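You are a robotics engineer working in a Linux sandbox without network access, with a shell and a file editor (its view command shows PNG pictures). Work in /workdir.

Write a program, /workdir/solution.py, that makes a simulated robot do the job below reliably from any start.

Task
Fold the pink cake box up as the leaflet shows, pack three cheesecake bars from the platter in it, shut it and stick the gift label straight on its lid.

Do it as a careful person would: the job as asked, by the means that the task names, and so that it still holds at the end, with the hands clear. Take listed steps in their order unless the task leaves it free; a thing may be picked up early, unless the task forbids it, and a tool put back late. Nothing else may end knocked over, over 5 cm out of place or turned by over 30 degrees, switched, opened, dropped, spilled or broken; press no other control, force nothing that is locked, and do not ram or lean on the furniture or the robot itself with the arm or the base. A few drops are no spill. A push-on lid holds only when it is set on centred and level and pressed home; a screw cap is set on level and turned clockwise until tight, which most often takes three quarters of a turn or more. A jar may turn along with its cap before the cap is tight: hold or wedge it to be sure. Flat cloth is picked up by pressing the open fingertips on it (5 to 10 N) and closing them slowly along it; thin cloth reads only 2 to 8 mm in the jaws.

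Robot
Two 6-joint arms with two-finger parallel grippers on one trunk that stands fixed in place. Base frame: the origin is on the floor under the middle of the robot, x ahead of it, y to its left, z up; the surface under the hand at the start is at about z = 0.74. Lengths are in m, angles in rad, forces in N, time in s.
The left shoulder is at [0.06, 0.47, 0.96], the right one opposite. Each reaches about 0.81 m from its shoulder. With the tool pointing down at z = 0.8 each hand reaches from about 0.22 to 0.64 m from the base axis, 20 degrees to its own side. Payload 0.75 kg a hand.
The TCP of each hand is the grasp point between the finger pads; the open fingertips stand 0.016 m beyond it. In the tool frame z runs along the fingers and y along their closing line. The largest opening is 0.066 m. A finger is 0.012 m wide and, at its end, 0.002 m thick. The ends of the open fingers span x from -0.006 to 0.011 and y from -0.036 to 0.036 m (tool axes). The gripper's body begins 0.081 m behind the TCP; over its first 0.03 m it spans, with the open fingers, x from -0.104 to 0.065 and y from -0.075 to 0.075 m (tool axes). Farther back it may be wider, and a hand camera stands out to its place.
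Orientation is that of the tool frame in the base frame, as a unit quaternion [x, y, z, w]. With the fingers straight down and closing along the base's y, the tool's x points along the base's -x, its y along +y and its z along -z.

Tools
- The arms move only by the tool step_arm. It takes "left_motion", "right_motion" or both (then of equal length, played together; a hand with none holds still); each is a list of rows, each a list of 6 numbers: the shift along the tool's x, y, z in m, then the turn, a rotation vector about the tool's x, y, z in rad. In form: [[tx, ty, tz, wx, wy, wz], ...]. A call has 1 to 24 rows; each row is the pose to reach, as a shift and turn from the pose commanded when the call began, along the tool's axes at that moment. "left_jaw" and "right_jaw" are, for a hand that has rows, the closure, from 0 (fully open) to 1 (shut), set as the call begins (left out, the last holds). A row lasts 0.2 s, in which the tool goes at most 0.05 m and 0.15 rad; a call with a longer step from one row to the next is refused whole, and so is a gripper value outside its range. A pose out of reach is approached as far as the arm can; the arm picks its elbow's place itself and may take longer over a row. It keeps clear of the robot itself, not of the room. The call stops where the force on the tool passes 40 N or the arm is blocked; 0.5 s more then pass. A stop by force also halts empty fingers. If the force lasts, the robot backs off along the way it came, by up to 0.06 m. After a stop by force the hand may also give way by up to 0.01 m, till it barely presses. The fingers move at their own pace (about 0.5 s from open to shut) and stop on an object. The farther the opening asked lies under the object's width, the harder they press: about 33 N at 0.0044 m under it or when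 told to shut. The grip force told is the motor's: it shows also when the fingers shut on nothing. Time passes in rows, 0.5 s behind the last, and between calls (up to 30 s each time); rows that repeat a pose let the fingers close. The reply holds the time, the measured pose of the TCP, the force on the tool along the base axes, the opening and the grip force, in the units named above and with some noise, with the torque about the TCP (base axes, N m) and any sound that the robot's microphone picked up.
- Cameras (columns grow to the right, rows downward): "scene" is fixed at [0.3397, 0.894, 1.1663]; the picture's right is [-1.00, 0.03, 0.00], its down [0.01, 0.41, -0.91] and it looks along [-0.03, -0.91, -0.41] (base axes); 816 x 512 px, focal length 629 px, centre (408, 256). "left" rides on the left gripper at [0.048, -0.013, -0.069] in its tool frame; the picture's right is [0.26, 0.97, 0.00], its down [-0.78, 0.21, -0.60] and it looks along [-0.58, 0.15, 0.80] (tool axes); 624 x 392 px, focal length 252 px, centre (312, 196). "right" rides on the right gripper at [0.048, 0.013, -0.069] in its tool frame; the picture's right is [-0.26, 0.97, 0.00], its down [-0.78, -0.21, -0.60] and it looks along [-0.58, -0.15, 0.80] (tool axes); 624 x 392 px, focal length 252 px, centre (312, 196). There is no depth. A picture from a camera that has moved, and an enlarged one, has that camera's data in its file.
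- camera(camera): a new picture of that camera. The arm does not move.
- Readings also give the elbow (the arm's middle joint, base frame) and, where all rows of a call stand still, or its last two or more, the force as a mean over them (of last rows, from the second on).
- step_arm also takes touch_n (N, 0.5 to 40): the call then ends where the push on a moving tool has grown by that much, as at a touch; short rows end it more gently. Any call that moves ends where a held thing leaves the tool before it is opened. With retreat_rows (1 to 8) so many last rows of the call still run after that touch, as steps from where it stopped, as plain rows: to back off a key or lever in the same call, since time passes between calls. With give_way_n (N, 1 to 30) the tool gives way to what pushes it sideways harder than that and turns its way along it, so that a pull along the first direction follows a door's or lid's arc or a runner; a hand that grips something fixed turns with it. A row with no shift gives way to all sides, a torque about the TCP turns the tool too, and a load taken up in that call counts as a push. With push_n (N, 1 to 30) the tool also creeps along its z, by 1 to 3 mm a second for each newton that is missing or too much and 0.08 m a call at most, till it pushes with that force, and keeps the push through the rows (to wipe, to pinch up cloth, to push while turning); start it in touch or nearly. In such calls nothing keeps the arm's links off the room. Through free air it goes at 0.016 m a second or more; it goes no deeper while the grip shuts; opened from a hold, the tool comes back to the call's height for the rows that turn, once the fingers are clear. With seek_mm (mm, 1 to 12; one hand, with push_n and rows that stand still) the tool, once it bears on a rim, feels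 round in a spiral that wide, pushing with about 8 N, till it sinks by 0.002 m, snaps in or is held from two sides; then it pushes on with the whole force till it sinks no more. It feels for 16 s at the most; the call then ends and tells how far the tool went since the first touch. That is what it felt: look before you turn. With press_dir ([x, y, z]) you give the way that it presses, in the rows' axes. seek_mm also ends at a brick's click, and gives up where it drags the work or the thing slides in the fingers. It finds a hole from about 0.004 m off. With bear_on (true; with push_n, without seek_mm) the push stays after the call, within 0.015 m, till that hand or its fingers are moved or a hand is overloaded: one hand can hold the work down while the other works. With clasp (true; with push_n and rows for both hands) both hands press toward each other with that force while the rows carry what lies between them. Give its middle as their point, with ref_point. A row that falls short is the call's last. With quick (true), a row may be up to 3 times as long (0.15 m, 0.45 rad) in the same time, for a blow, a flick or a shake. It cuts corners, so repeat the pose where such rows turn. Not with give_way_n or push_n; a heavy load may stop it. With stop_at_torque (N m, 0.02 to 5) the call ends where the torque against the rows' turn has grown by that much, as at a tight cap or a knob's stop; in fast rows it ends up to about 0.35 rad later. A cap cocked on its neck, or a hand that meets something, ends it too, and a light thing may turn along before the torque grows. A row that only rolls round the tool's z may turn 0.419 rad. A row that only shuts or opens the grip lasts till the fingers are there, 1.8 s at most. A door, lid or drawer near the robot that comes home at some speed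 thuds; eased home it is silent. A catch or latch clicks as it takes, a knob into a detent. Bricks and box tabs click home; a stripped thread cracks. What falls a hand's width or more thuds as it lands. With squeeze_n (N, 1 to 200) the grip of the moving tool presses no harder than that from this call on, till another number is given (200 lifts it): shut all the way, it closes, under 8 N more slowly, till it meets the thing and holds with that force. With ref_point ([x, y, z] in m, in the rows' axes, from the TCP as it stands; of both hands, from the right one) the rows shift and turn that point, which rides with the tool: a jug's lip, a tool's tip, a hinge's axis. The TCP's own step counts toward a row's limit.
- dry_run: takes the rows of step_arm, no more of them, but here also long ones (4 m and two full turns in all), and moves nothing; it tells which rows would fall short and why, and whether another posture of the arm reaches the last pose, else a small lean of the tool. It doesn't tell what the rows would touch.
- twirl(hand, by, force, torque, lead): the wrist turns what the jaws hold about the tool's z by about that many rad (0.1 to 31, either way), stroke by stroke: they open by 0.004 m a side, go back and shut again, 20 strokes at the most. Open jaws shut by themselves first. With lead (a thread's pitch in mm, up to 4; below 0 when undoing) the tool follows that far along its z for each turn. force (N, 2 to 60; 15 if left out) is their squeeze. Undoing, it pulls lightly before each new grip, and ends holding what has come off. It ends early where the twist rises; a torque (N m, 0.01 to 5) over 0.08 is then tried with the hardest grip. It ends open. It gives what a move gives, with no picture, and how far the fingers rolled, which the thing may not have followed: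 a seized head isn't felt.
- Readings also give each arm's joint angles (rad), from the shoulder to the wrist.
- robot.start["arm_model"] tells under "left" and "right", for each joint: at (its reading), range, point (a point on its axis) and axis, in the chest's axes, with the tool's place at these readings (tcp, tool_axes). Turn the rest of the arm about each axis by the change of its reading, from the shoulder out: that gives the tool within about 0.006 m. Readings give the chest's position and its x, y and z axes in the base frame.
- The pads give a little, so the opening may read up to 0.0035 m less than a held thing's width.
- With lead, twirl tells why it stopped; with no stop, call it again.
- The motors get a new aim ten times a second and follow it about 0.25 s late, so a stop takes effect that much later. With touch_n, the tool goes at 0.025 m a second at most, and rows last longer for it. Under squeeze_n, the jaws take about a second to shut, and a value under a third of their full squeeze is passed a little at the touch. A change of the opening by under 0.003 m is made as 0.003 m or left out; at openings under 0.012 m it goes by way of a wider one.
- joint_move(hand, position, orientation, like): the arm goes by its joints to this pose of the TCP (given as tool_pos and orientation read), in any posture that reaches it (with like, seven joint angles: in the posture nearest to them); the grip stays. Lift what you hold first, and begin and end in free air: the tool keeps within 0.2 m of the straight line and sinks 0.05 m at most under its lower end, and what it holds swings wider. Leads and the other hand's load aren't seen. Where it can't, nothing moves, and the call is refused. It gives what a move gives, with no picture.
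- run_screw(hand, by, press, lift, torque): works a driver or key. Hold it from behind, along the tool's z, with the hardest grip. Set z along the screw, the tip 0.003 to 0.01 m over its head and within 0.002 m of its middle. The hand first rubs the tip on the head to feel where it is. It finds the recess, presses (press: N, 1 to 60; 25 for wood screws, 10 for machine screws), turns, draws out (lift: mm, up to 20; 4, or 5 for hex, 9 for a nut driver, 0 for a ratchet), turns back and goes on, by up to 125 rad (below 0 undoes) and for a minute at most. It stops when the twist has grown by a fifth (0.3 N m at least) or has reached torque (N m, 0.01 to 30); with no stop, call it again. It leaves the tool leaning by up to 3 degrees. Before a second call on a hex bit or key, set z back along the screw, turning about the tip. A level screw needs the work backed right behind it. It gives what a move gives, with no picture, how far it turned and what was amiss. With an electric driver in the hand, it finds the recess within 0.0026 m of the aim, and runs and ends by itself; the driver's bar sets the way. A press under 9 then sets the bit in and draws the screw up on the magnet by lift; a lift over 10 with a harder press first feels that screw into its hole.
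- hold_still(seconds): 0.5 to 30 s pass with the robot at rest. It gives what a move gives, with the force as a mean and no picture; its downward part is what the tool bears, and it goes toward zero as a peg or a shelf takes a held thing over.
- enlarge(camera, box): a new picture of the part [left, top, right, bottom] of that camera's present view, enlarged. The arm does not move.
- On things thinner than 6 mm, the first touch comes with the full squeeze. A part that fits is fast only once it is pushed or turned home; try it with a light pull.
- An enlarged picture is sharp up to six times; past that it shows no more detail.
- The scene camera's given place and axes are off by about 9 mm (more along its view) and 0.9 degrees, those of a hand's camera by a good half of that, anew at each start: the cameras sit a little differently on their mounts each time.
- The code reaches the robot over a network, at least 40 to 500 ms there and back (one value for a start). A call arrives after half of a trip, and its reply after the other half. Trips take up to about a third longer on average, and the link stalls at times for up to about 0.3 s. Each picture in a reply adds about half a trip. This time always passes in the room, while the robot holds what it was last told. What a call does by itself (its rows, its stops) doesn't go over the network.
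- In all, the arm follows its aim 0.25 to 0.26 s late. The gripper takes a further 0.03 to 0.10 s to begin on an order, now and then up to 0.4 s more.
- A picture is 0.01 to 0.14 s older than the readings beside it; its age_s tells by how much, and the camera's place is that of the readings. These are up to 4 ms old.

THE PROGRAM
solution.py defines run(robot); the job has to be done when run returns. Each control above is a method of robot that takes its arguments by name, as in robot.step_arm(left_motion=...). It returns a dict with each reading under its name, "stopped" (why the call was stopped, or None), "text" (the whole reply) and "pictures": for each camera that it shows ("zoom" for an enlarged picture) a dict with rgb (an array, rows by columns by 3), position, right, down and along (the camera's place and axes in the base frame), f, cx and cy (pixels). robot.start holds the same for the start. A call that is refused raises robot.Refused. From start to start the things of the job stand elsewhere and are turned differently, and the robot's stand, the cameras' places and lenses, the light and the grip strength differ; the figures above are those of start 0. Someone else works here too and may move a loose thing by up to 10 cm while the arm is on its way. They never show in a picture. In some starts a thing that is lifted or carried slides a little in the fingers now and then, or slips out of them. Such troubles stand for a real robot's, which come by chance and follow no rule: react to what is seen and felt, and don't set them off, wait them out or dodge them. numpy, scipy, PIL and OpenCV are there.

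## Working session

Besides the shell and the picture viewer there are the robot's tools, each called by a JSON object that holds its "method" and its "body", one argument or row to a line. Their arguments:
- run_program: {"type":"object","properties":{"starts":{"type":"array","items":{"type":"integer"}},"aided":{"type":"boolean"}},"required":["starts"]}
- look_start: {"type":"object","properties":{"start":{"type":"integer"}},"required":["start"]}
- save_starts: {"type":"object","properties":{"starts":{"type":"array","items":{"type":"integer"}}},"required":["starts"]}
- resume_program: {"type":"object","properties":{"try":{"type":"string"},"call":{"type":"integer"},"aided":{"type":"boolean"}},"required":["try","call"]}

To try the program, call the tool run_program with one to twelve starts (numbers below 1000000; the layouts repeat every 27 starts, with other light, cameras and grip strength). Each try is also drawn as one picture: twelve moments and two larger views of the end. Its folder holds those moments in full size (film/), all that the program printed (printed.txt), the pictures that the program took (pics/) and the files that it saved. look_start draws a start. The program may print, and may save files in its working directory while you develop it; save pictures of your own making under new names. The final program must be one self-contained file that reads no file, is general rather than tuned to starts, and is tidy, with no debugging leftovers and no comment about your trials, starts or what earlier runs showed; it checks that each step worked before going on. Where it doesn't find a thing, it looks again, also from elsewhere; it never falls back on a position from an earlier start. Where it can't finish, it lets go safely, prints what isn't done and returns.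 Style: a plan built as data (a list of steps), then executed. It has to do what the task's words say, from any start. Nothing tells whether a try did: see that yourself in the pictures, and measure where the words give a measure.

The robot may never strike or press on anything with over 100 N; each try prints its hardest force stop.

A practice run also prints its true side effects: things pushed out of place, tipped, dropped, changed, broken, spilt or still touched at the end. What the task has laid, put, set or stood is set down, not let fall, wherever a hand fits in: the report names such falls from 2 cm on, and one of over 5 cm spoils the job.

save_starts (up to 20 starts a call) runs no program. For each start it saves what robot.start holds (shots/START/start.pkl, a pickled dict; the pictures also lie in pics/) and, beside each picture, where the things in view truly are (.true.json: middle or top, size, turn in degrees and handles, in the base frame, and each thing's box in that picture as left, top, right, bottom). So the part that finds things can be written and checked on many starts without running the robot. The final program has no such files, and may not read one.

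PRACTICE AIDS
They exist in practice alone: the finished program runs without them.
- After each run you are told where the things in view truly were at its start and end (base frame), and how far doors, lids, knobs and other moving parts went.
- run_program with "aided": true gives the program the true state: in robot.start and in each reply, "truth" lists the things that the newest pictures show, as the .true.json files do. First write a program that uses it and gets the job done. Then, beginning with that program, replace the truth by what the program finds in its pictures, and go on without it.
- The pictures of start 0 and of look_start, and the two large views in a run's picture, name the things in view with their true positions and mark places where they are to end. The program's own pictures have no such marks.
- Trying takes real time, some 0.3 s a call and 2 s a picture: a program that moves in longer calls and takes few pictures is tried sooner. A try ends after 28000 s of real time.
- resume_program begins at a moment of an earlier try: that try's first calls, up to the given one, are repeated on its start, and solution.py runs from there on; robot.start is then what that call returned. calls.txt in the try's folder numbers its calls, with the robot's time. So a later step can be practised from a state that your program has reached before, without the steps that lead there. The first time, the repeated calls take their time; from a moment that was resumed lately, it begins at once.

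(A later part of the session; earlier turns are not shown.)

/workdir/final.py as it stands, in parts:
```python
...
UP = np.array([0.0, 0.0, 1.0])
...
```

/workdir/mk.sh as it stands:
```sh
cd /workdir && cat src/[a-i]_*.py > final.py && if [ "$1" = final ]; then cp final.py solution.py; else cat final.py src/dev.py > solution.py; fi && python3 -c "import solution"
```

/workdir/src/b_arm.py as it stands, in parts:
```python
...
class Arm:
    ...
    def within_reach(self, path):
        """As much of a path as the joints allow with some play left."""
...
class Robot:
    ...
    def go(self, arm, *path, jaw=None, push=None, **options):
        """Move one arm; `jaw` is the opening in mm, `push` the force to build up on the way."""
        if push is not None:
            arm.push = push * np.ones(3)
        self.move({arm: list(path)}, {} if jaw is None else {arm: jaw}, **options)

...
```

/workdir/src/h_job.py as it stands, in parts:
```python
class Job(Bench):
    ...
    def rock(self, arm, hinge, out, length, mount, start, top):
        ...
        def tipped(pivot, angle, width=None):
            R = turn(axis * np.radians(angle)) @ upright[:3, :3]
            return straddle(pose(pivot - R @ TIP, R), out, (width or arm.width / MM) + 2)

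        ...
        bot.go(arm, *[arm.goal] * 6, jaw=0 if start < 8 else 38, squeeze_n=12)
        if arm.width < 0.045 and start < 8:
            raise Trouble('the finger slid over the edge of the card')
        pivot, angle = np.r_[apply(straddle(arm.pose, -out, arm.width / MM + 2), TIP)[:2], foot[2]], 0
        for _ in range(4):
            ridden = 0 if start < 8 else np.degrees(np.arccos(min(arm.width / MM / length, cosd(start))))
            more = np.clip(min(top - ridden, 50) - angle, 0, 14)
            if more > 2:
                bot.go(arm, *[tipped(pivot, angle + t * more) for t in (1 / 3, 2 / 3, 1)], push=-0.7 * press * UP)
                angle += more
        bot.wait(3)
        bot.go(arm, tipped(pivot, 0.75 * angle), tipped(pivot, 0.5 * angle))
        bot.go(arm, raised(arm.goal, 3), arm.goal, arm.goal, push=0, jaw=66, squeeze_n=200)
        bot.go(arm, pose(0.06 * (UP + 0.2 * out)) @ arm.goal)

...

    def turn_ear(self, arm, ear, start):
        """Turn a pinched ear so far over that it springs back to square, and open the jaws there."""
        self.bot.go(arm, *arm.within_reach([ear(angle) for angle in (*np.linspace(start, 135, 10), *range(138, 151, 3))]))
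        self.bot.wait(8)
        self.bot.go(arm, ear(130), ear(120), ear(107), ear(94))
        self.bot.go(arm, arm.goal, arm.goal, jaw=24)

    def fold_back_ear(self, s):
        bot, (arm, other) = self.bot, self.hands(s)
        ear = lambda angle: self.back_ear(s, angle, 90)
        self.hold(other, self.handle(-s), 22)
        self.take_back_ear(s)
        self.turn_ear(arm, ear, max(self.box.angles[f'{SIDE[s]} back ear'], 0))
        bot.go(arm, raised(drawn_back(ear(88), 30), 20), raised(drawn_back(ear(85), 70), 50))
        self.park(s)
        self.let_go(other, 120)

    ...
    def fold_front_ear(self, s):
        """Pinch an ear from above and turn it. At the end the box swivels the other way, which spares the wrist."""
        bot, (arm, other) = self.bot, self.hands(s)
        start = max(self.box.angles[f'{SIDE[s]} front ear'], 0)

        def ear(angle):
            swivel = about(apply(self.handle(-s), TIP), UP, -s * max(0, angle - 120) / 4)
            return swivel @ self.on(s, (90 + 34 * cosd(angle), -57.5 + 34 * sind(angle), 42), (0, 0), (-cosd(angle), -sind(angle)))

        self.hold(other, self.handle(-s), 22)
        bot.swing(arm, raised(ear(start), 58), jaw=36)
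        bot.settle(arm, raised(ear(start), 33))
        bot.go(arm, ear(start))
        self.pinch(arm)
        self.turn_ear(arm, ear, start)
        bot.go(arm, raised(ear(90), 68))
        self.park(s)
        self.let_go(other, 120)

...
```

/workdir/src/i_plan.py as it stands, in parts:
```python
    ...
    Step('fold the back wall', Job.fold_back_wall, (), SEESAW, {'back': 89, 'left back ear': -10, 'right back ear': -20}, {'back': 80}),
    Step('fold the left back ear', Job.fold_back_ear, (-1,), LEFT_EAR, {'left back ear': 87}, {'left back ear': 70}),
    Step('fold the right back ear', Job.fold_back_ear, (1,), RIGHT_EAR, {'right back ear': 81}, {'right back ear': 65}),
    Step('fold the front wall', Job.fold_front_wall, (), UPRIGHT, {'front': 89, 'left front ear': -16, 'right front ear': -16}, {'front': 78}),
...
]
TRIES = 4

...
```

```bash
cd /workdir && cat src/g_bench.py src/dev.py; cat tr.sh; cat chk.py; cat /tmp/st.py
```

```text
AHEAD = flat(0, 0, TABLE, -90)  # a frame like the box's, with x to the robot's right and y ahead of it
PARK = (250, 295, 230), (27, -2), (-1, 0)
VIEWPOINTS = [PARK, ((330, 380, 330), (25, 0), (-1, 0)), ((230, 260, 340), (10, -10), (-1, 1))]
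LOOKOUTS = [((y, 430, 360), (0, 0), (-1, 0)) for y in (450, 540, 630, 360)] + [((450, x, 360), (0, -10), (-0.5, 1)) for x in (260, 400)]
SURVEY = [((300, 290, 260), (0, -12), (0, 1)), ((160, 360, 280), (6, -38), (-0.3, 1)), ((160, 290, 150), (10, -25), (-0.8, 1)),
          ((240, 330, 160), (40, 0), (-1, 0)), ((220, 460, 180), (12, 10), (-1, -0.7)), ((140, 500, 190), (8, 12), (-0.2, -1)), PARK]
SIDE = {-1: 'left', 1: 'right'}


def hand_pose(frame, s, tip, lean=(0, 0), mount=(0, -1)):
    """A hand with its fingertips at a point (mm), its back leaning toward x and y (degrees) and the mount of its
    camera pointing a way. With s = -1 all is mirrored to the left."""
    mirror = np.array([s, 1, 1])
    R = axes(-mirror * (*np.tan(np.radians(lean)), 1), -mirror * (*mount, 0))
    return frame @ pose(mirror * tip * MM - R @ TIP, R)


def straddle(T, way, width):
    """An open hand with one fingertip where the shut hand has both, and the other one toward a side."""
    return pose(T[:3, 1] * np.sign(T[:3, 1] @ way) * width / 2 * MM) @ T


def on_label(label, y, z, down):
    """A hand that reaches along a label to a point (mm) on or over its middle line, pointing down by an angle."""
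    return label @ pose(np.array([0, y, z]) * MM, axes((0, cosd(down), -sind(down)), (1, 0, 0))) @ pose(-TIP)


def raised(T, height):
    return pose(UP * height * MM) @ T


def drawn_back(T, distance):
    return T @ pose([0, 0, -distance * MM])


class Bench:
    """The robot with what it has seen of the box and the room: looking, holding and dragging."""

    def __init__(self, api):
        self.bot = Robot(api)
        self.cameras = {'scene': Camera('scene'), **{arm.name: Camera(arm.name, arm) for arm in self.bot.arms}}
        self.room = Room()
        self.box, self.views, self.checked = None, [], False
        self.folds = {}  # the angle at which each crease was left

    def hands(self, s):
        """The arm on one side, and the other one."""
        return self.bot.arms[::-s]

    def way(self, x, y):
        return self.box.frame[:3, :3] @ (x, y, 0)

    def on(self, s, *place):
        return hand_pose(self.box.frame, s, *place)

    def where(self, arm, local=TIP):
        """A point of the hand in the box's frame, in mm."""
        return apply(inv(self.box.frame) @ arm.pose, local) / MM

    def view(self, name):
        camera = self.cameras[name]
        return View(camera, self.bot.api.camera(camera=name)['pictures'][name], camera.arm and camera.arm.q)

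    def park(self, *sides, place=PARK):
        for s in sides or (1, -1):
            arm, goal = self.hands(s)[0], hand_pose(AHEAD, s, *place)
            if np.abs(arm.goal - goal).max() > 0.01 or arm.width < 0.06:
                self.bot.swing(arm, goal, jaw=66)

    def withdraw(self):
        """Let go of the card and draw back whichever hand is near it, one that holds it down last."""
        for arm in sorted(self.bot.arms, key=lambda arm: -arm.push[2]):
            self.bot.anchor(arm)
            arm.rest()
            try:
                if arm.tip[2] < TABLE + 0.215:
                    self.bot.go(arm, *[arm.goal] * 3, jaw=66 * (arm.width > MM), squeeze_n=200)
                    self.bot.go(arm, raised(drawn_back(arm.goal, 55), 15), step=0.015)
                    self.bot.go(arm, raised(arm.goal, max(0, 130 - (arm.tip[2] - TABLE) / MM)))
            except (Trouble, self.bot.api.Refused) as trouble:
                print(f'drawing back: {trouble}')

    def survey(self):
        """Look at the blank from all round, to learn the errors of arms and cameras, and at what stands near it."""
        self.withdraw()
        views = []
        for place in SURVEY:
            self.bot.move({self.hands(s)[0]: [hand_pose(AHEAD, s, *place)] for s in SIDE}, dict.fromkeys(self.bot.arms, 0), 0.04)
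            views += [self.view(name) for name in SIDE.values()]
        views.append(self.view('scene'))
        box, _, share = calibrate(views[::-1])
        for arm in self.bot.arms:
            arm.goal = arm.chain.fk(arm.q_goal + arm.offset)
        if share < 0.85:
            raise Trouble('the pictures do not agree on the blank')
        foot = find_leaflet(views)
        if foot is None:
            raise Trouble('the leaflet is not in sight')
        self.room.note_leaflet(foot)
        self.seek_bars(box, 3)
        self.seek_label()
        self.box = box

    def seek_bars(self, box, count):
        """The bars outside the box, seen from as many lookouts as it takes."""
        bars = []
        for place in LOOKOUTS:
            self.bot.swing(self.bot.left, hand_pose(AHEAD, -1, *place), jaw=0)
            bars += [bar for bar in find_bars(self.view('left')) if not near(bar, bars) and not near(bar, [box.frame], 0.09)]
            if len(bars) >= count:
                break
        if not bars:
            raise Trouble('no bar is in sight')
        self.room.note_bars(bars)
        return bars

    def seek_label(self):
        for place in LOOKOUTS:
            self.bot.swing(self.bot.right, hand_pose(AHEAD, 1, *place), jaw=66)
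            for label in find_label(self.view('right')):
                self.room.note_label(label)
                return label
        raise Trouble('the label is not in sight')

    def look(self, expected={}, watched=(), likely=True, sides=()):
        """Park the hands and fit the box to all three pictures, with the expected folds or the former ones.
        Where the pictures can hardly tell those apart, it counts whether the expected ones are likely."""
        guesses = [Box(*self.box.place, {**self.folds, **folds}) for folds in [expected, {}][:1 + bool(expected)]]
        far = [(x, y, yaw) for x in (-0.07, 0, 0.07) for y in (-0.07, 0, 0.07) for yaw in (-25, 0, 25)]
        for place in VIEWPOINTS:
            self.park(*sides, place=place)
            self.views = [self.view(name) for name in self.cameras]
            for shifts, enough in (([(0, 0, 0)], 0.7), (far, 0.55)):
                results = [measure(guess, self.views, watched, shifts) for guess in guesses]
                best = np.argmax([result[0] for result in results] + np.array([12 if likely else -12, 0])[:len(results)])
                _, box, share = results[best]
                if share > enough:
                    self.box, self.checked = box, False
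                    self.folds = {**guesses[best].angles, **{name: box.angles[name] for name in watched}}
                    return
        raise Trouble('the box does not look as it should')

    def has_moved(self, arm):
        """Whether the box has left its place, as a hand and the scene camera see it."""
        box = climb(self.box, [self.view(arm.name), self.view('scene')], (20, 8))[1]
        return norm((box.place - self.box.place) * LEVER) > 0.018

    def glance(self, arm):
        """Make sure, just before it is first touched, that the box is where it was."""
        if not self.checked:
            self.checked = True
            if self.has_moved(arm):
                raise Trouble('the box has been moved')

    def hover(self, arm, spot, high=90):
        """Bring the shut fingertips from above to just over a spot."""
        height = (apply(spot, TIP)[2] - TABLE) / MM
        self.bot.swing(arm, raised(spot, max(high - height, 45)), jaw=0)
        self.glance(arm)
        self.bot.settle(arm, raised(spot, 12))

    def hold(self, arm, spot, force, high=90):
        """Press the shut fingertips on a spot, and keep them there."""
        bot = self.bot
        self.hover(arm, spot, high)
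        bot.go(arm, raised(spot, 2))
        bot.go(arm, arm.goal, arm.goal, push=-force * UP)
        if abs(arm.force[2] - force) > 3:
            bot.go(arm, arm.goal, push=arm.push + np.clip(arm.force[2] - force, -8, 8) * UP)
        if apply(spot, TIP)[2] < TABLE + 0.005:
            self.note_height(arm, CARD)

    def note_height(self, arm, height):
        """Correct an arm's reading of its height while its fingertips press on a surface at a known one (mm)."""
        error = TABLE + height * MM - arm.tip[2]
        if abs(error) < 0.005 and arm.force[2] > 5:
            arm.lift += error

    def let_go(self, arm, rise=80):
        self.bot.go(arm, arm.goal, push=0)
        self.bot.go(arm, raised(arm.goal, rise))

    def handle(self, s):
        """Where a hand holds one side of the box down once the back wall is up."""
        if self.folds.get(f'{SIDE[s]} outer', 0) < 20:
            return self.on(s, (145, -25, 3), (0, -10), (1, 0))
        if self.folds.get(f'{SIDE[s]} outer', 0) > 78:
            return self.on(s, (87, -20, 68), (35, 0), (1, 0))
        return self.on(s, (50, -22, 3), (4, 0), (1, 0))

    def bring(self, need):
        """Drag the box with both hands till it stands as a step needs it."""
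        for _ in range(8):
            goal = self.room.station(self.box, need)
            if goal is None:
                return
            route = self.room.route(self.box, goal)
            if self.box.angles['back'] < 30:
                spots, count = self.room.grips(self.box, route)
                if count < 2:
                    raise Trouble('the hands find no hold on the blank')
                tips = [apply(inv(AHEAD) @ self.box.frame, np.r_[spot[:2], 3] * MM) / MM for spot in spots]
                self.drag([hand_pose(AHEAD, 1, tip, (0, 0), (0, 1)) for tip in tips], route[:count])
            else:
                self.drag([self.handle(s) for s in SIDE], route)
            self.look()
        raise Trouble('the box does not get to its place')

    def drag(self, spots, route, force=9):
        bot = self.bot
        for arm, spot in zip(bot.arms, spots):
            self.hold(arm, spot, force)
        grips = {arm: apply(inv(route[0]) @ arm.goal, TIP) for arm in bot.arms}
        for first in range(1, len(route), 2):
            paths = {}
            for arm, grip in grips.items():
                ways = [apply(frame, grip) - apply(arm.goal, TIP) for frame in route[first:first + 2]]
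                paths[arm] = [pose(way) @ arm.goal for way in ways]
                arm.push = 0.5 * force * ways[-1] / max(norm(ways[-1]), 0.005) + UP * (arm.push[2] + 0.5 * (arm.force[2] - force))
            bot.move(paths, step=0.008)
        for arm in bot.arms:
            arm.push = np.zeros(3)
        for rise in (10, 70):
            bot.move({arm: [raised(arm.goal, rise)] for arm in bot.arms})
        self.box = Box(*route[-1][:2, 3], yaw_of(route[-1]), self.box.angles)

    def pinch(self, arm, least=0.8, most=5):
        """Shut the jaws on the card, and check by their opening (mm) that they have it."""
        self.bot.go(arm, *[arm.goal] * 5, jaw=0, squeeze_n=200)
        if not least < arm.width / MM < most:
            raise Trouble(f'the {arm.name} hand missed the card: its jaws read {arm.width / MM:.1f} mm')

# ---------------- dev harness
import pickle, os, glob, sys, time, traceback
np.set_printoptions(suppress=True, legacy='1.25', linewidth=200)
exec(open('/workdir/devcfg.py').read())
TR = {}; THINGS = {}; N = [0]; LOG = open('log.txt', 'w', buffering=1)
def log(*a): print(*a, file=LOG)
def both(*a): print(*a)
def tname(n): return n[14:].replace(' wall top', ' top').replace(' wall', '').replace(' lid wing', ' wing').replace(' flap', '')
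def soak(r):
    t = r.get('truth')
    if t is None: return
    t = t['things'] if isinstance(t, dict) else t
    THINGS['bars'] = [x for x in t if x['name'] == 'cheesecake bar'] or THINGS.get('bars')
    for x in t:
        THINGS[x['name']] = x
        if 'now' in x and x['name'].startswith('pink'): TR[tname(x['name'])] = x['now']
def where():
    f = sys._getframe(2); names = []
    while f and len(names) < 2:
        if f.f_code.co_name not in ('go', 'swing', 'settle', 'move', 'insist', 'aim', 'anchor', 'play', 'wait', '<lambda>', '<listcomp>', 'view', 'g'): names.append(f'{f.f_code.co_name}:{f.f_lineno}')
        f = f.f_back
    return '<'.join(names)
class Proxy:
    def __init__(s, r): s._r = r; s.start = r.start; s.Refused = r.Refused; soak(r.start); s.job = None; s.time = 0; s.pending = None
    def __getattr__(s, k):
        f = getattr(s._r, k)
        def g(**kw):
            N[0] += 1; r = f(**kw); soak(r); s.__dict__['last'] = r
            if 'time_s' in r: s.__dict__['time'] = r['time_s']
            m = [l[:200] for l in r.get('text', '').split('\n') if l.strip() and not re.match('(left_|right_|chest |time_s|truth|picture|Picture|scene|left:|right:|left joints allow|right joints allow)', l)]
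            j = s.job; o = ''
            if j and j.box and k in ('step_arm', 'hold_still'):
                for a in j.bot.arms:
                    if a.name + '_motion' in kw or k == 'hold_still' and a.push.any():
                        a.read(r); o += f' {a.name[0].upper()}{j.where(a).round(1)} F{(a.force @ j.box.frame[:3, :3]).round().astype(int)} w{a.width / MM:.1f}'
            log(f'  {N[0]} {k[:4]} {where()}{o}', *(m[:3] if k != 'camera' else [kw['camera']]))
            if PEEK and k in ('step_arm', 'hold_still') and any(p in where() for p in PEEK):
                N[0] += 1; soak(s._r.camera(camera='scene')); log('      ', state(1))
            return r
        return g
SHORT = lambda k: ''.join(w[0] for w in k.split()).upper() if k != 'lid' else 'lid'
def state(d=0):
    b = THINGS.get('pink cake box')
    return ' '.join(f'{SHORT(k)}={TR[k]:.{d}f}' for k in CREASES if abs(TR.get(k, 0)) > 1.5) + (f" | {b['centre'][0]:.3f} {b['centre'][1]:.3f} {b['yaw']:.0f} tilt {b['tilt']}" if b else '')
def versus(box):
    b = THINGS.get('pink cake box')
    if not b: return ' '.join(f'{SHORT(k)}={v:.0f}' for k, v in box.angles.items() if abs(v) > 4) + f' | {box.place.round(3)}'
    d = (box.place - [*b['centre'][:2], b['yaw']]) * [1000, 1000, 1]; d[2] = wrap(d[2])
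    return f'err {d.round(1)} ' + ' '.join(f'{SHORT(k)}{box.angles[k] - TR[k]:+.0f}' for k in CREASES if k in TR and abs(box.angles[k] - TR[k]) > 4)
LAST = {}
_measure = measure
def measure(*a, **k):
    r = _measure(*a, **k); LAST.setdefault('m', []).append('%.0f/%.2f' % (r[0], r[2])); return r
def spy(cls, name, after):
    f = getattr(cls, name)
    def g(self, *a, **k):
        t = time.process_time()
        try: r = None; r = f(self, *a, **k); return r
        finally: after(self, r, time.process_time() - t, *a)
    setattr(cls, name, g)
def saw(job, r, t, *a):
    log(f'LOOK {N[0]} {" ".join(LAST.pop("m", []))} cpu {t:.1f}', versus(job.box), '||', state())
    pickle.dump((job.box.place, job.box.angles, job.folds, a, dict(TR), THINGS.get('pink cake box'), {n: (c.errors(), c.white) for n, c in job.cameras.items()}, [a.q for a in job.bot.arms]), open(f'look{N[0]:04d}.pkl', 'wb'))
spy(Bench, 'look', saw)
spy(Bench, 'seek_label', lambda job, r, t: log('LABEL', r is not None and (r[:2, 3].round(3), round(yaw_of(r), 1)), [THINGS.get('gift label', {}).get(k) for k in ('centre', 'yaw')]))
spy(Bench, 'seek_bars', lambda job, r, t, *a: log('BARS', r and [(b[:2, 3].round(3), round(yaw_of(b))) for b in r], [(b['centre'], b['yaw']) for b in THINGS.get('bars') or []]))
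def overlid(job, r, t, *a):
    l = THINGS.get('gift label', {}); b = THINGS.get('pink cake box', {})
    log('OVERLID', r is not None and (r[:3, 3].round(4), round(yaw_of(r), 1)), [l.get(k) for k in ('centre', 'yaw', 'tilt')], 'box', job.box.place.round(4), b.get('centre'), b.get('yaw'))
spy(Job, 'label_over_lid', overlid)
spy(Job, 'find_again', lambda job, r, t, *a: log('AGAIN', r is not None and (r[:3, 3].round(4), round(yaw_of(r), 1)), a[2][:3, 3].round(4), round(yaw_of(a[2]), 1)))
spy(Bench, 'note_height', lambda job, r, t, *a: log('LIFT', a[0].name, round(a[0].lift / MM, 1)))
spy(Room, 'note_leaflet', lambda room, r, t, f: log('LEAFLET', f[0, 3].round(3), round(yaw_of(f))))
spy(Room, 'station', lambda room, r, t, *a: r is not None and log('STATION', a[0].place.round(3), '->', r.round(3)))
spy(Room, 'grips', lambda room, r, t, *a: log('GRIPS', r[0][:, :2].round().tolist(), r[1], 'of', len(a[1])))
def key(r): return '/workdir/ck/%.2f_%.4f_%.4f.pkl' % (r['time_s'], r['left_tool_pos'][0], r['right_tool_pos'][0])
class Pick(pickle.Pickler):
    def persistent_id(s, o):
        if isinstance(o, Proxy): return 'api'
        if isinstance(o, View): return 'view'
        if isinstance(o, type) and globals().get(o.__name__) is o and o.__module__ == Job.__module__: return 'class ' + o.__name__
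def checkpoint(job, i):
    api = job.bot.api; job.bot.wait(0.5)
    Pick(open(key(api.last), 'wb')).dump((i, N[0], job, THINGS, TR))
    log(f'== call {N[0]} t={api.time:.0f} next {i}:{PLAN[i].title if i < len(PLAN) else "end"} | {state()}')
_print = print
def print(*a, **k):
    _print(*a, **k)
    if 'file' not in k: _print('PRINT', *a, file=LOG)
def run(robot):
    try: run_(robot)
    except Exception: log(traceback.format_exc()); print('CRASH', traceback.format_exc().strip().split(chr(10))[-1])
def run_(robot):
    api = Proxy(robot); first = 0; t0 = time.time()
    if robot.start['time_s'] > 0.2:
        num = lambda f: np.array(list(map(float, os.path.basename(f)[:-4].split('_'))))
        c = min(glob.glob('/workdir/ck/*.pkl'), key=lambda f: np.abs(num(f) - num(key(robot.start))) @ (1, 1000, 1000))
        class U(pickle.Unpickler):
            def persistent_load(s, k): return api if k == 'api' else None if k == 'view' else globals()[k[6:]]
        first, N[0], job, th, tr = U(open(c, 'rb')).load(); log('resume', c, key(robot.start))
        THINGS.update(th); TR.update(tr); soak(robot.start); api.job = job
        for a in job.bot.arms: a.read(robot.start); a.__dict__.setdefault('anchored', True)
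        job.look(); exec(HOOK, globals(), {'job': job})
    else:
        job = api.job = Job(api)
    for i, step in enumerate(PLAN):
        if i < first: continue
        if i > first: checkpoint(job, i)
        if i >= STOP or time.time() - t0 > LIMIT: break
        try: carry_out(job, step)
        except (Trouble, robot.Refused) as e: both('FAILED', i, step.title, e); job.withdraw(); break
    else: i = len(PLAN); checkpoint(job, i)
    both(f'END step {i} t={api.time:.0f} real {time.time() - t0:.0f} |', state())
# usage: tr.sh RUN pattern keys   (trace with peeks)
awk -v pat="$2" '/^  [0-9]+ /{ if (keep) print line; keep = ($0 ~ pat); line = $0; next } /^       /{ if (keep) line = line " ||" $0; next } { if (keep) print line; keep = 0; print }' runs/$1/log.txt | sed 's/<carry_out:[0-9]*//; s/ step / /' | python3 -c "
import sys,re
keys='$3'.split()
for l in sys.stdin:
    l=l.rstrip()
    if '||' in l:
        a,b=l.split('||',1); l=a+'|| '+' '.join(w for w in b.split() if w.split('=')[0] in keys)
    print(re.sub(r' +',' ',l)[:210])"
"""rehearsal of the plan with a perfect robot: reach, singularities, collisions"""
import pickle,numpy as np,sys,final as S
from final import *
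st=pickle.load(open('shots/5/start.pkl','rb'))
SRC=open('final.py').read().split('\n')
import os; ALL=os.environ.get('ALL')
class Api:
    start=st; Refused=KeyError
def line():
    f=sys._getframe(2)
    while f.f_code.co_name in ('go','swing','settle','move','insist','aim','anchor','pinch','<lambda>'): f=f.f_back
    return f.f_code.co_name+': '+SRC[f.f_lineno-1].strip()[:60]
def inswing():
    f=sys._getframe(1)
    while f:
        if f.f_code.co_name=='swing': return True
        f=f.f_back
    return False
BOXES={'rail':((-22,-75,-85),(26,75,-62)),'cam':((45,-28,-90),(78,28,-62)),'mount':((-104,-21,-120),(-30,21,-85)),'body':((-35,-35,-200),(35,35,-85)),'fing':((-25,-30,-62),(25,30,-25))}
def corners(lo,hi,n=2): return np.stack(np.meshgrid(*[np.linspace(a,b,n) for a,b in zip(lo,hi)]),-1).reshape(-1,3)*MM
HP=np.vstack([corners(*b) for b in BOXES.values()]); HP3=np.vstack([corners(*b,4) for b in BOXES.values()])
def fingers(w): return np.array([(x,s*(w/2+y),z) for x,y,z in((0,2,16),(-15,15,-14),(15,15,-14),(-25,28,-44),(25,28,-44)) for s in(-1,1)])*MM
def surface(box):
    out=[];fr=box.frames()
    for n,p in PANELS.items():
        o=np.array(p[3],np.float32); g=[(x,y,1.4) for x in np.arange(o[:,0].min(),o[:,0].max()+1,9) for y in np.arange(o[:,1].min(),o[:,1].max()+1,9) if cv2.pointPolygonTest(o,(x,y),False)>=0]
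        out.append(apply(fr[n],np.array(g)*MM))
    return np.vstack(out+[box.edges()[0]])
def inside(T,pts,pad,w=None):
    l=apply(inv(T),pts)/MM; r=[n for n,(lo,hi) in BOXES.items() if ((l>np.array(lo)-pad)&(l<np.array(hi)+pad)).all(1).any()]
    if w is not None and ((np.abs(l[:,0])<10+pad)&(np.abs(np.abs(l[:,1])-w/2-4)<4+pad)&(l[:,2]>-30)&(l[:,2]<16+pad)).any(): r.append('tips')
    return r
class FakeView:
    def __init__(s,job): pass
    def overlap(s,p): return -abs(p[:,2].max()-TABLE-0.342*sind(TILT))
TILT=27
def rehearse(place,steps,bar=(0.45,0.33,25),label=(0.53,-0.33,-100),full=True,verbose=False):
    job=Job(Api()); bot=job.bot; issues={}; swept={}; cur=[None]; surf=[None,None]; clock=[0,0]
    def flag(*k): issues.setdefault(cur[0],{}).setdefault(k[:3],k[3:])
    def check(a,T,q):
        P=apply(T,np.vstack([HP,fingers(a.width/MM)])); h=P[:,2]-TABLE
        if h[:len(HP)-8].min()<0.012: flag('LOW',a.name,line(),h.min().round(3))
        low=P[(h<0.10)&(h>0.02),0]
        if len(low) and low.min()<0.165: flag('SLAB',a.name,line(),low.min().round(3))
        w=apply(T,[0,0,-0.2])
        if w[0]<0.14 and abs(w[1])<0.15: flag('TRUNK',a.name,line(),w.round(3))
        swept.setdefault(cur[0],[]).append(apply(inv(job.box.frame),P[h<0.11])/MM)
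        if full:
            o=bot.left if a is bot.right else bot.right
            r=inside(o.goal,apply(T,HP3),0)
            if r: flag('HANDS',a.name,line(),r)
            if inswing() or ALL:
                for k in (0,1):
                    r=inside(T,surf[k],2,None if ALL else a.width/MM)
                    if r: flag('BOX%d'%k,a.name,line(),r)
    def move(paths,jaws={},step=0.03,learn=False,**o):
        n=len(list(subdivide({a:[a.goal,*p] for a,p in paths.items()},step,0.13).values())[0]); clock[0]+=0.2*n+0.8; clock[1]+=1
        paths=subdivide({a:[a.goal,*p] for a,p in paths.items()},0.03,0.13)
        for a,p in paths.items():
            if a in jaws: a.width=max(jaws[a],2)*MM if o.get('squeeze_n') not in(12,4.5) else {12:0.057,4.5:0.039}[o['squeeze_n']]
            q=a.q_goal
            for T in p:
                q0=q; q,e=a.chain.ik(T,q)
                if e>0.002: flag('UNREACH',a.name,line(),apply(T,TIP).round(3),round(e,3),q.round(2)); q=a.chain.posture(p[-1],q[4]<0)[0]; break
                if abs(q[4])<0.2 and not inswing() or np.abs(q-q0).max()>0.6: flag('SINGULAR',a.name,line(),q.round(2))
                if q[2]>2.85: flag('STRETCH',a.name,line(),q.round(2))
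                check(a,T,q)
            a.q=a.q_goal=q; a.raw=a.goal=a.command=p[-1]; a.force=-a.push
    def sync(a,q=None):
        a.anchored=True
        if q is not None: a.q=a.q_goal=q; a.raw=a.goal=a.command=a.chain.fk(q); check(a,a.goal,q); clock[0]+=1.5; clock[1]+=1
    def wait(s): clock[0]+=s
    type(bot).heard=property(lambda s:'click',lambda s,v:None)
    bot.move=move; bot.anchor=sync; bot.aim=lambda a,T,q:sync(a,q); job.has_moved=lambda a:False; job.latched=set(); job.look=lambda **k:None; bot.wait=wait
    job.glance=lambda a:None; job.pinch=lambda a,*k:bot.go(a,*[a.goal]*5,jaw=0); job.view=lambda n:FakeView(job); job.bars_packed=lambda:0
    B=flat(bar[0],bar[1],TABLE,bar[2]); S.find_bars=lambda v:[B]*1; job.find_again=lambda a,p,f,n:f; S.peaks=lambda *a:[]; S.find_label=lambda v:[flat(label[0],label[1],0.815,label[2])]
    job.box=Box(*place); surf[:]=[np.zeros((1,3))]*2
    for s in SIDE:
        a=job.hands(s)[0]; sync(a,a.chain.posture(hand_pose(AHEAD,s,*PARK))[0])
    issues.clear()
    for i,step in enumerate(PLAN):
        after=job.box.folded(step.folds)
        if i in steps:
            cur[0]=i; t0=list(clock); job.latched={-1} if i==14 else set()
            if place[0] is not None and full: surf[:]=surface(job.box),surface(after)
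            try: step.skill(job,*step.args); job.park()
            except Trouble as e:
                flag('TROUBLE','',str(e))
                for s in SIDE:
                    a=job.hands(s)[0]; a.push=np.zeros(3); sync(a,a.chain.posture(hand_pose(AHEAD,s,*PARK))[0])
            if verbose:
                print(i,step.title,'%.0f s %d calls'%(clock[0]-t0[0],clock[1]-t0[1]))
                for k,v in issues.get(i,{}).items(): print('    ',*k,*v)
        job.box=after; job.folds.update(step.folds)
    return issues,swept
if __name__=='__main__':
    if sys.argv[1]=='all':
        for i,step in enumerate(PLAN):
            if i and (len(sys.argv)<3 or str(i) in sys.argv[2:]): rehearse((min(step.need.best[0],0.36) if i<3 else step.need.best[0],0,-90),[i],verbose=True)
    elif sys.argv[1]=='corners':
        import itertools
        for i in map(int,sys.argv[2:]):
            n=PLAN[i].need; bad=[]
            for c in itertools.product(*zip(np.subtract(n.low,(.007,.007,2.5)),np.add(n.high,(.007,.007,2.5)))):
                r=rehearse(c,[i],full=False)[0].get(i)
                if r: bad.append(f'{np.round(c,3).tolist()} '+' '.join(sorted({k[0]+':'+k[1][:1] for k in r})))
            print(i,PLAN[i].title,*bad,sep='\n      ',flush=True)
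    elif sys.argv[1]=='label':
        rehearse((0.41,0,-90),[24],label=tuple(map(float,sys.argv[2:5])),verbose=True)
    elif sys.argv[1]=='at':
        rehearse(tuple(map(float,sys.argv[2:5])),list(map(int,sys.argv[5:])),verbose=True)
    else:
        for i in map(int,sys.argv[2:]):
            print(i,PLAN[i].title,'  rows X, groups yaw -105 -97 -90 -83 -75, columns Y -.06..+.09')
            for X in (0.30,0.32,0.34,0.36,0.38,0.40):
                row=[]
                for yaw in(-105,-97,-90,-83,-75):
                    g=''
                    for Y in (-0.06,-0.01,0.04,0.09):
                        r=rehearse((X,Y,yaw),[i],full=False)[0].get(i)
                        g+='.' if not r else sorted({'UNREACH':'U','TROUBLE':'U','SLAB':'b','SINGULAR':'s','STRETCH':'x','LOW':'l','TRUNK':'t'}[k[0]] for k in r)[0]
                    row.append(g)
                print('%.2f'%X,*row,flush=True)
import sys,glob,re,json; sys.path.insert(0,'/workdir')
from final import *
np.set_printoptions(suppress=True)
def layout(s):
    room=Room(); bars=[]; lab=None
    for c in ['scene','left','right']:
        for t in json.load(open(f'shots/{s}/pics/000_{c}.true.json'))['things']:
            if t['name']=='cheesecake bar': bars.append(flat(*t['centre'],t['yaw']))
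            if t['name']=='gift label': lab=flat(*t['centre'],t['yaw'])
    room.note_bars(bars); room.note_label(lab)
    for f in sorted(glob.glob(f'runs/07*_start{s}/log.txt')):
        m=re.search(r'LEAFLET (\S+) (\S+)',open(f).read())
        if m: room.note_leaflet(flat(float(m[1]),0,TABLE,float(m[2]))); return room,m[1]
    room.note_leaflet(flat(0.66,0,TABLE,0)); return room,'?'
if __name__=='__main__':
  import chk
  for s in range(14):
    room,foot=layout(s)
    b=Box(0.2,0.1,-100); g=room.station(b,FRONT_FREE); b=Box(*g)
    gap=room.clearance(placed(bulk(b),g)); gap2=room.clearance(placed(np.array(FRONT_FREE.hands)*MM,g))
    print(s,foot,g.round(3),'gaps',gap.round(3),gap2.round(3),'tcp',apply(b.frame,[-0.058,-0.089,0]).round(3)[:2], {k[0] for k in chk.rehearse(g,[1],full=False)[0].get(1,{})})
```

```bash
cd /workdir && grep -v '^  ' runs/083_start3/log.txt | head -12; sh tr.sh 083_start3 "step .*(turn_ear)" "lid B LBE" | head -40; python3 /tmp/st.py
```

```text
resume /workdir/ck/331.00_0.2886_0.2893.pkl /workdir/ck/331.00_0.2886_0.2893.pkl
LOOK 241 4558/0.94 cpu 0.5 err [ 4.  -0.3  0.2]  || F=32 B=86 LBE=-7 LI=23 RBE=-10 RI=22 | 0.341 0.003 -95 tilt 0
STATION [  0.345   0.003 -94.8  ] -> [  0.355   0.03  -95.   ]
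LIFT left 0.1
LIFT right 1.4
LOOK 268 4488/0.98 cpu 1.1 err [ 4.4 -1.2 -0. ]  || F=33 B=82 LBE=-7 LI=23 RBE=-10 RI=22 | 0.351 0.032 -96 tilt 0
LIFT right 1.7
LOOK 312 4477/0.96 4479/0.97 cpu 2.6 err [ 4.1 -0.7  0.1]  || F=33 B=84 lid=-14 LBE=88 LI=23 RBE=-10 RI=22 | 0.351 0.031 -96 tilt 0
== call 313 t=454 next 7:fold the right back ear | F=33 B=84 lid=-14 LBE=88 LI=23 RBE=-10 RI=22 | 0.351 0.031 -96 tilt 0
STATION [  0.355   0.03  -95.882] -> [  0.344   0.    -90.   ]
LIFT left -0.0
LIFT right 1.4
resume /workdir/ck/331.00_0.2886_0.2893.pkl /workdir/ck/331.00_0.2886_0.2893.pkl
LOOK 241 4558/0.94 cpu 0.5 err [ 4. -0.3 0.2] || B=86 LBE=-7
STATION [ 0.345 0.003 -94.8 ] -> [ 0.355 0.03 -95. ]
LIFT left 0.1
LIFT right 1.4
LOOK 268 4488/0.98 cpu 1.1 err [ 4.4 -1.2 -0. ] || B=82 LBE=-7
LIFT right 1.7
 289 turn_ear:1244<fold_back_ear:1254 L[-82.9 42.8 39.3] F[-2 1 1] w1.8 || B=89.8 LBE=110.6
 291 turn_ear:1244<fold_back_ear:1254 L[-75.9 48.3 39.5] F[-2 -1 6] w2.3 || B=85.3 lid=-29.1 LBE=146.8
 295 turn_ear:1246<fold_back_ear:1254 L[-87. 40. 39.] F[ 0 -3 1] w1.8 || B=88.4 lid=-29.3 LBE=95.6
 297 turn_ear:1247<fold_back_ear:1254 L[-86.6 40.3 39.2] F[ 1 0 -2] w23.9 || B=84.1 lid=-29.3 LBE=87.5
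LOOK 312 4477/0.96 4479/0.97 cpu 2.6 err [ 4.1 -0.7 0.1] || B=84 lid=-14 LBE=88
== call 313 t=454 next 7:fold the right back ear | F=33 B=84 lid=-14 LBE=88 LI=23 RBE=-10 RI=22 | 0.351 0.031 -96 tilt 0
STATION [ 0.355 0.03 -95.882] -> [ 0.344 0. -90. ]
LIFT left -0.0
LIFT right 1.4
LOOK 341 4549/0.72 cpu 1.1 err [ 4.1 -0.5 0.4] lid+13 || B=80 lid=-13 LBE=87
LIFT left -0.2
 364 turn_ear:1244<fold_back_ear:1254 R[83.1 38.8 36.1] F[1 1 0] w1.8 || B=89.4 lid=-13.3 LBE=87.4
 366 turn_ear:1244<fold_back_ear:1254 R[75.8 43.9 35.4] F[ 3 -2 3] w1.8 || B=89.0 lid=-13.0 LBE=87.4
 370 turn_ear:1246<fold_back_ear:1254 R[87.7 36.6 35.5] F[-2 0 0] w1.8 || B=89.9 lid=-13.0 LBE=87.4
 372 turn_ear:1247<fold_back_ear:1254 R[88.4 36.9 34.7] F[-1 0 -1] w23.7 || B=84.7 lid=-13.0 LBE=87.4
LOOK 387 4717/0.99 4716/0.99 cpu 2.5 err [ 4.2 -1.5 0.2] || B=84 lid=-13 LBE=87
== call 388 t=577 next 8:fold the front wall | F=33 B=84 lid=-13 LBE=87 LI=23 RBE=83 RI=22 | 0.339 0.007 -90 tilt 0
LIFT right -0.1
LOOK 410 4169/0.88 4112/0.74 cpu 2.8 err [ 4.9 -1.2 -0.2] || B=84 lid=-13 LBE=87
== call 411 t=633 next 9:fold the left front ear | F=90 B=84 lid=-13 LFE=-18 LBE=87 LI=22 RFE=-18 RBE=83 RI=22 | 0.341 0.006 -90 tilt 0
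LIFT right 1.6
 427 turn_ear:1244<fold_front_ear:1288 L[-76. -25.9 45.1] F[-1 -2 -1] w1.8 || B=83.9 lid=-13.0 LBE=87.3
 429 turn_ear:1244<fold_front_ear:1288 L[-61.3 -55.4 45.3] F[ 2 5 -1] w1.8 || B=83.9 lid=-13.0 LBE=87.3
 433 turn_ear:1246<fold_front_ear:1288 L[-86.5 -27. 43.9] F[ 2 -2 0] w1.8 || B=83.9 lid=-13.0 LBE=87.3
 435 turn_ear:1247<fold_front_ear:1288 L[-90.9 -20.4 43.9] F[ 1 2 -1] w23.7 || B=83.9 lid=-13.0 LBE=87.3
LOOK 445 4115/0.86 4114/0.86 cpu 1.6 err [ 5.3 -0.9 -0.4] LFE+5 || B=84 lid=-13 LBE=87
== call 446 t=692 next 10:fold the right front ear | F=90 B=84 lid=-13 LFE=87 LBE=87 LI=22 RFE=-18 RBE=83 RI=22 | 0.338 0.006 -89 tilt 0
LIFT left -0.1
 461 turn_ear:1244<fold_front_ear:1288 R[ 74.6 -25.1 42. ] F[1 0 1] w1.8 || B=83.6 lid=-13.0 LBE=87.3
 463 turn_ear:1244<fold_front_ear:1288 R[ 58.8 -59.4 41.4] F[-3 4 -2] w1.8 || B=83.6 lid=-13.0 LBE=87.3
 467 turn_ear:1246<fold_front_ear:1288 R[ 84.7 -30.2 40.6] F[-1 -1 0] w1.8 || B=83.6 lid=-13.0 LBE=87.3
 469 turn_ear:1247<fold_front_ear:1288 R[ 88.2 -23.6 40.1] F[-2 1 -3] w23.7 || B=83.6 lid=-13.0 LBE=87.3
LOOK 479 4106/0.87 4106/0.87 cpu 2.0 err [ 4.2 -0.4 -0.3] LFE+5 RFE+8 || B=84 lid=-13 LBE=87
0 0.627 [   0.329    0.035 -119.5  ] gaps 0.013 0.014 tcp [0.28  0.129] set()
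1 0.627 [   0.337    0.051 -124.   ] gaps 0.018 0.017 tcp [0.296 0.149] set()
2 0.651 [   0.346    0.058 -115.   ] gaps 0.02 0.024 tcp [0.29  0.148] set()
3 0.689 [   0.372    0.035 -115.   ] gaps 0.02 0.05 tcp [0.316 0.125] {'UNREACH'}
4 0.641 [   0.337    0.051 -119.5  ] gaps 0.023 0.023 tcp [0.288 0.145] set()
5 ? [  0.359   0.051 -97.   ] gaps 0.011 0.011 tcp [0.278 0.119] set()
6 0.703 [  0.368   0.051 -97.   ] gaps 0.036 0.02 tcp [0.286 0.119] set()
7 ? [   0.35     0.038 -110.5  ] gaps 0.021 0.02 tcp [0.287 0.124] set()
8 0.725 [  0.368   0.051 -97.   ] gaps 0.052 0.02 tcp [0.286 0.119] set()
9 0.703 [  0.368   0.051 -97.   ] gaps 0.045 0.02 tcp [0.286 0.119] set()
10 0.645 [   0.342    0.035 -115.   ] gaps 0.019 0.02 tcp [0.286 0.125] set()
11 0.681 [   0.368    0.041 -119.5  ] gaps 0.02 0.053 tcp [0.319 0.136] {'UNREACH'}
12 0.675 [   0.368    0.035 -115.   ] gaps 0.019 0.046 tcp [0.312 0.125] {'UNREACH'}
13 0.621 [   0.337    0.048 -124.   ] gaps 0.017 0.017 tcp [0.296 0.146] set()
```

```bash
cd /workdir && nproc && python3 chk.py at 0.372 0.035 -115 1 2; python3 chk.py at 0.368 0.041 -119.5 1 2;  python3 chk.py at 0.342 0.035 -115 1 2; python3 chk.py at 0.337 0.051 -124 1 2
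```

```text
2
1 raise the front wall 23 s 13 calls
     UNREACH left rock: bot.go(arm, *[tipped(pivot, angle + t * more) for t in (1 /  [0.324 0.121 0.765] 0.022 [ 0.8   1.22  0.62  0.31  2.08 -1.18]
2 raise the front wall more 23 s 13 calls
     UNREACH left rock: bot.go(arm, *[tipped(pivot, angle + t * more) for t in (1 /  [0.329 0.119 0.764] 0.011 [ 0.8   1.22  0.64  0.3   2.04 -1.18]
1 raise the front wall 23 s 13 calls
     UNREACH left rock: bot.go(arm, *[tipped(pivot, angle + t * more) for t in (1 /  [0.327 0.131 0.765] 0.018 [ 0.8   1.22  0.63  0.25  2.09 -1.25]
2 raise the front wall more 23 s 13 calls
     UNREACH left rock: bot.go(arm, *[tipped(pivot, angle + t * more) for t in (1 /  [0.332 0.128 0.764] 0.007 [ 0.8   1.22  0.65  0.24  2.05 -1.26]
1 raise the front wall 23 s 13 calls
2 raise the front wall more 23 s 13 calls
1 raise the front wall 23 s 13 calls
2 raise the front wall more 23 s 13 calls
```

```bash
cd /workdir && python3 - <<'E'
import sys; sys.path.insert(0,'dev'); from sub import sub
sub('src/h_job.py','''                bot.go(arm, *[tipped(pivot, angle + t * more) for t in (1 / 3, 2 / 3, 1)], push=-0.7 * press * UP)
                angle += more
''','''                path = arm.within_reach([tipped(pivot, angle + t * more) for t in np.linspace(0, 1, 4)])
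                bot.go(arm, *path, push=-0.7 * press * UP)
                angle += more * (len(path) - 1) / 3
''')
sub('src/h_job.py','''    def turn_ear(self, arm, ear, start):''','''    def turn_ear(self, arm, ear, start, top):''')
sub('src/h_job.py','''*range(138, 151, 3))]))''','''*range(138, top + 1, 3))]))''')
sub('src/h_job.py','''back ear'], 0))
''','''back ear'], 0), 144)
''')
sub('src/h_job.py','''self.turn_ear(arm, ear, start)
''','''self.turn_ear(arm, ear, start, 150)
''')
sub('src/i_plan.py',"""{'left back ear': 87}, {'left back ear': 70})""","""{'left back ear': 85}, {'left back ear': 70, 'lid': -45})""")
sub('src/i_plan.py',"""{'right back ear': 81}, {'right back ear': 65})""","""{'right back ear': 83}, {'right back ear': 65, 'lid': -45})""")
E
cat > devcfg.py <<'E'
STOP = 99; LIMIT = 4200; PEEK = ['latch_side', 'shut', 'stick_label', 'peel_label']; HOOK = ''
E
sed -i 's/^TRIES = 4/TRIES = 3/' src/i_plan.py
sh mk.sh; rm -f log.txt; python3 /tmp/st.py | awk '{print $1,$NF}' | tr '\n' ' '; timeout 500 python3 chk.py all
```

```text
0 set() 1 set() 2 set() 3 set() 4 set() 5 set() 6 set() 7 set() 8 set() 9 set() 10 set() 11 set() 12 set() 13 set() 1 raise the front wall 24 s 13 calls
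2 raise the front wall more 24 s 13 calls
3 raise the left end 28 s 13 calls
4 raise the right end 28 s 13 calls
5 fold the back wall 85 s 40 calls
6 fold the left back ear 69 s 28 calls
7 fold the right back ear 69 s 28 calls
8 fold the front wall 50 s 12 calls
9 fold the left front ear 53 s 16 calls
10 fold the right front ear 53 s 16 calls
11 crease the left wall 63 s 22 calls
12 latch the left wall 105 s 57 calls
     HANDS left latch_side: bot.go(arm, finger(95, 28, 2, 23), push=0, step=0.005) ['cam']
     HANDS left latch_side: bot.go(arm, finger(90.3, 28, 1, 0), jaw=12) ['cam']
     HANDS left latch_side: self.pinch(arm, 6, 11) ['cam']
     HANDS left latch_side: bot.go(arm, arm.goal, arm.goal, jaw=0, squeeze_n=13) ['cam']
     HANDS left latch_side: bot.go(arm, finger(90.3, z, 1, 0), step=0.002) ['cam']
     HANDS left latch_side: bot.go(arm, finger(90.3, self.where(arm)[2], 2, 0)) ['cam']
     HANDS left latch_side: bot.go(arm, arm.goal, jaw=30, squeeze_n=200) ['cam']
     BOX0 left park: self.bot.swing(arm, goal, jaw=66) ['cam']
     BOX1 left park: self.bot.swing(arm, goal, jaw=66) ['cam']
13 crease the right wall 63 s 22 calls
14 latch the right wall 105 s 57 calls
     HANDS right latch_side: bot.go(arm, finger(95, 28, 2, 23), push=0, step=0.005) ['cam']
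     HANDS right latch_side: bot.go(arm, finger(90.3, 28, 1, 0), jaw=12) ['cam']
     HANDS right latch_side: self.pinch(arm, 6, 11) ['cam']
     HANDS right latch_side: bot.go(arm, arm.goal, arm.goal, jaw=0, squeeze_n=13) ['cam']
     HANDS right latch_side: bot.go(arm, finger(90.3, z, 1, 0), step=0.002) ['cam']
     HANDS right latch_side: bot.go(arm, finger(90.3, self.where(arm)[2], 2, 0)) ['cam']
     HANDS right latch_side: bot.go(arm, arm.goal, jaw=30, squeeze_n=200) ['cam']
     BOX0 right park: self.bot.swing(arm, goal, jaw=66) ['cam']
     BOX1 right park: self.bot.swing(arm, goal, jaw=66) ['cam']
15 pack the first bar 45 s 21 calls
16 pack the second bar 46 s 21 calls
17 pack the third bar 59 s 28 calls
18 fold the tuck 57 s 28 calls
     STRETCH right park: self.bot.swing(arm, goal, jaw=66) [ 0.33 -0.18  2.86 -0.78 -1.17 -0.98]
19 turn the left wing 60 s 27 calls
     STRETCH left park: self.bot.swing(arm, goal, jaw=66) [ 0.58 -0.36  2.88 -0.37 -0.82  0.17]
20 turn the right wing 60 s 27 calls
     STRETCH right park: self.bot.swing(arm, goal, jaw=66) [ 0.58 -0.36  2.88 -0.37 -0.82  0.17]
     BOX0 left park: self.bot.swing(arm, goal, jaw=66) ['tips']
     BOX1 left park: self.bot.swing(arm, goal, jaw=66) ['tips']
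21 fold the left wing 60 s 31 calls
22 fold the right wing 60 s 31 calls
23 shut the lid 49 s 26 calls
     BOX0 right park: self.bot.swing(arm, goal, jaw=66) ['rail']
24 stick the label on 81 s 40 calls
```

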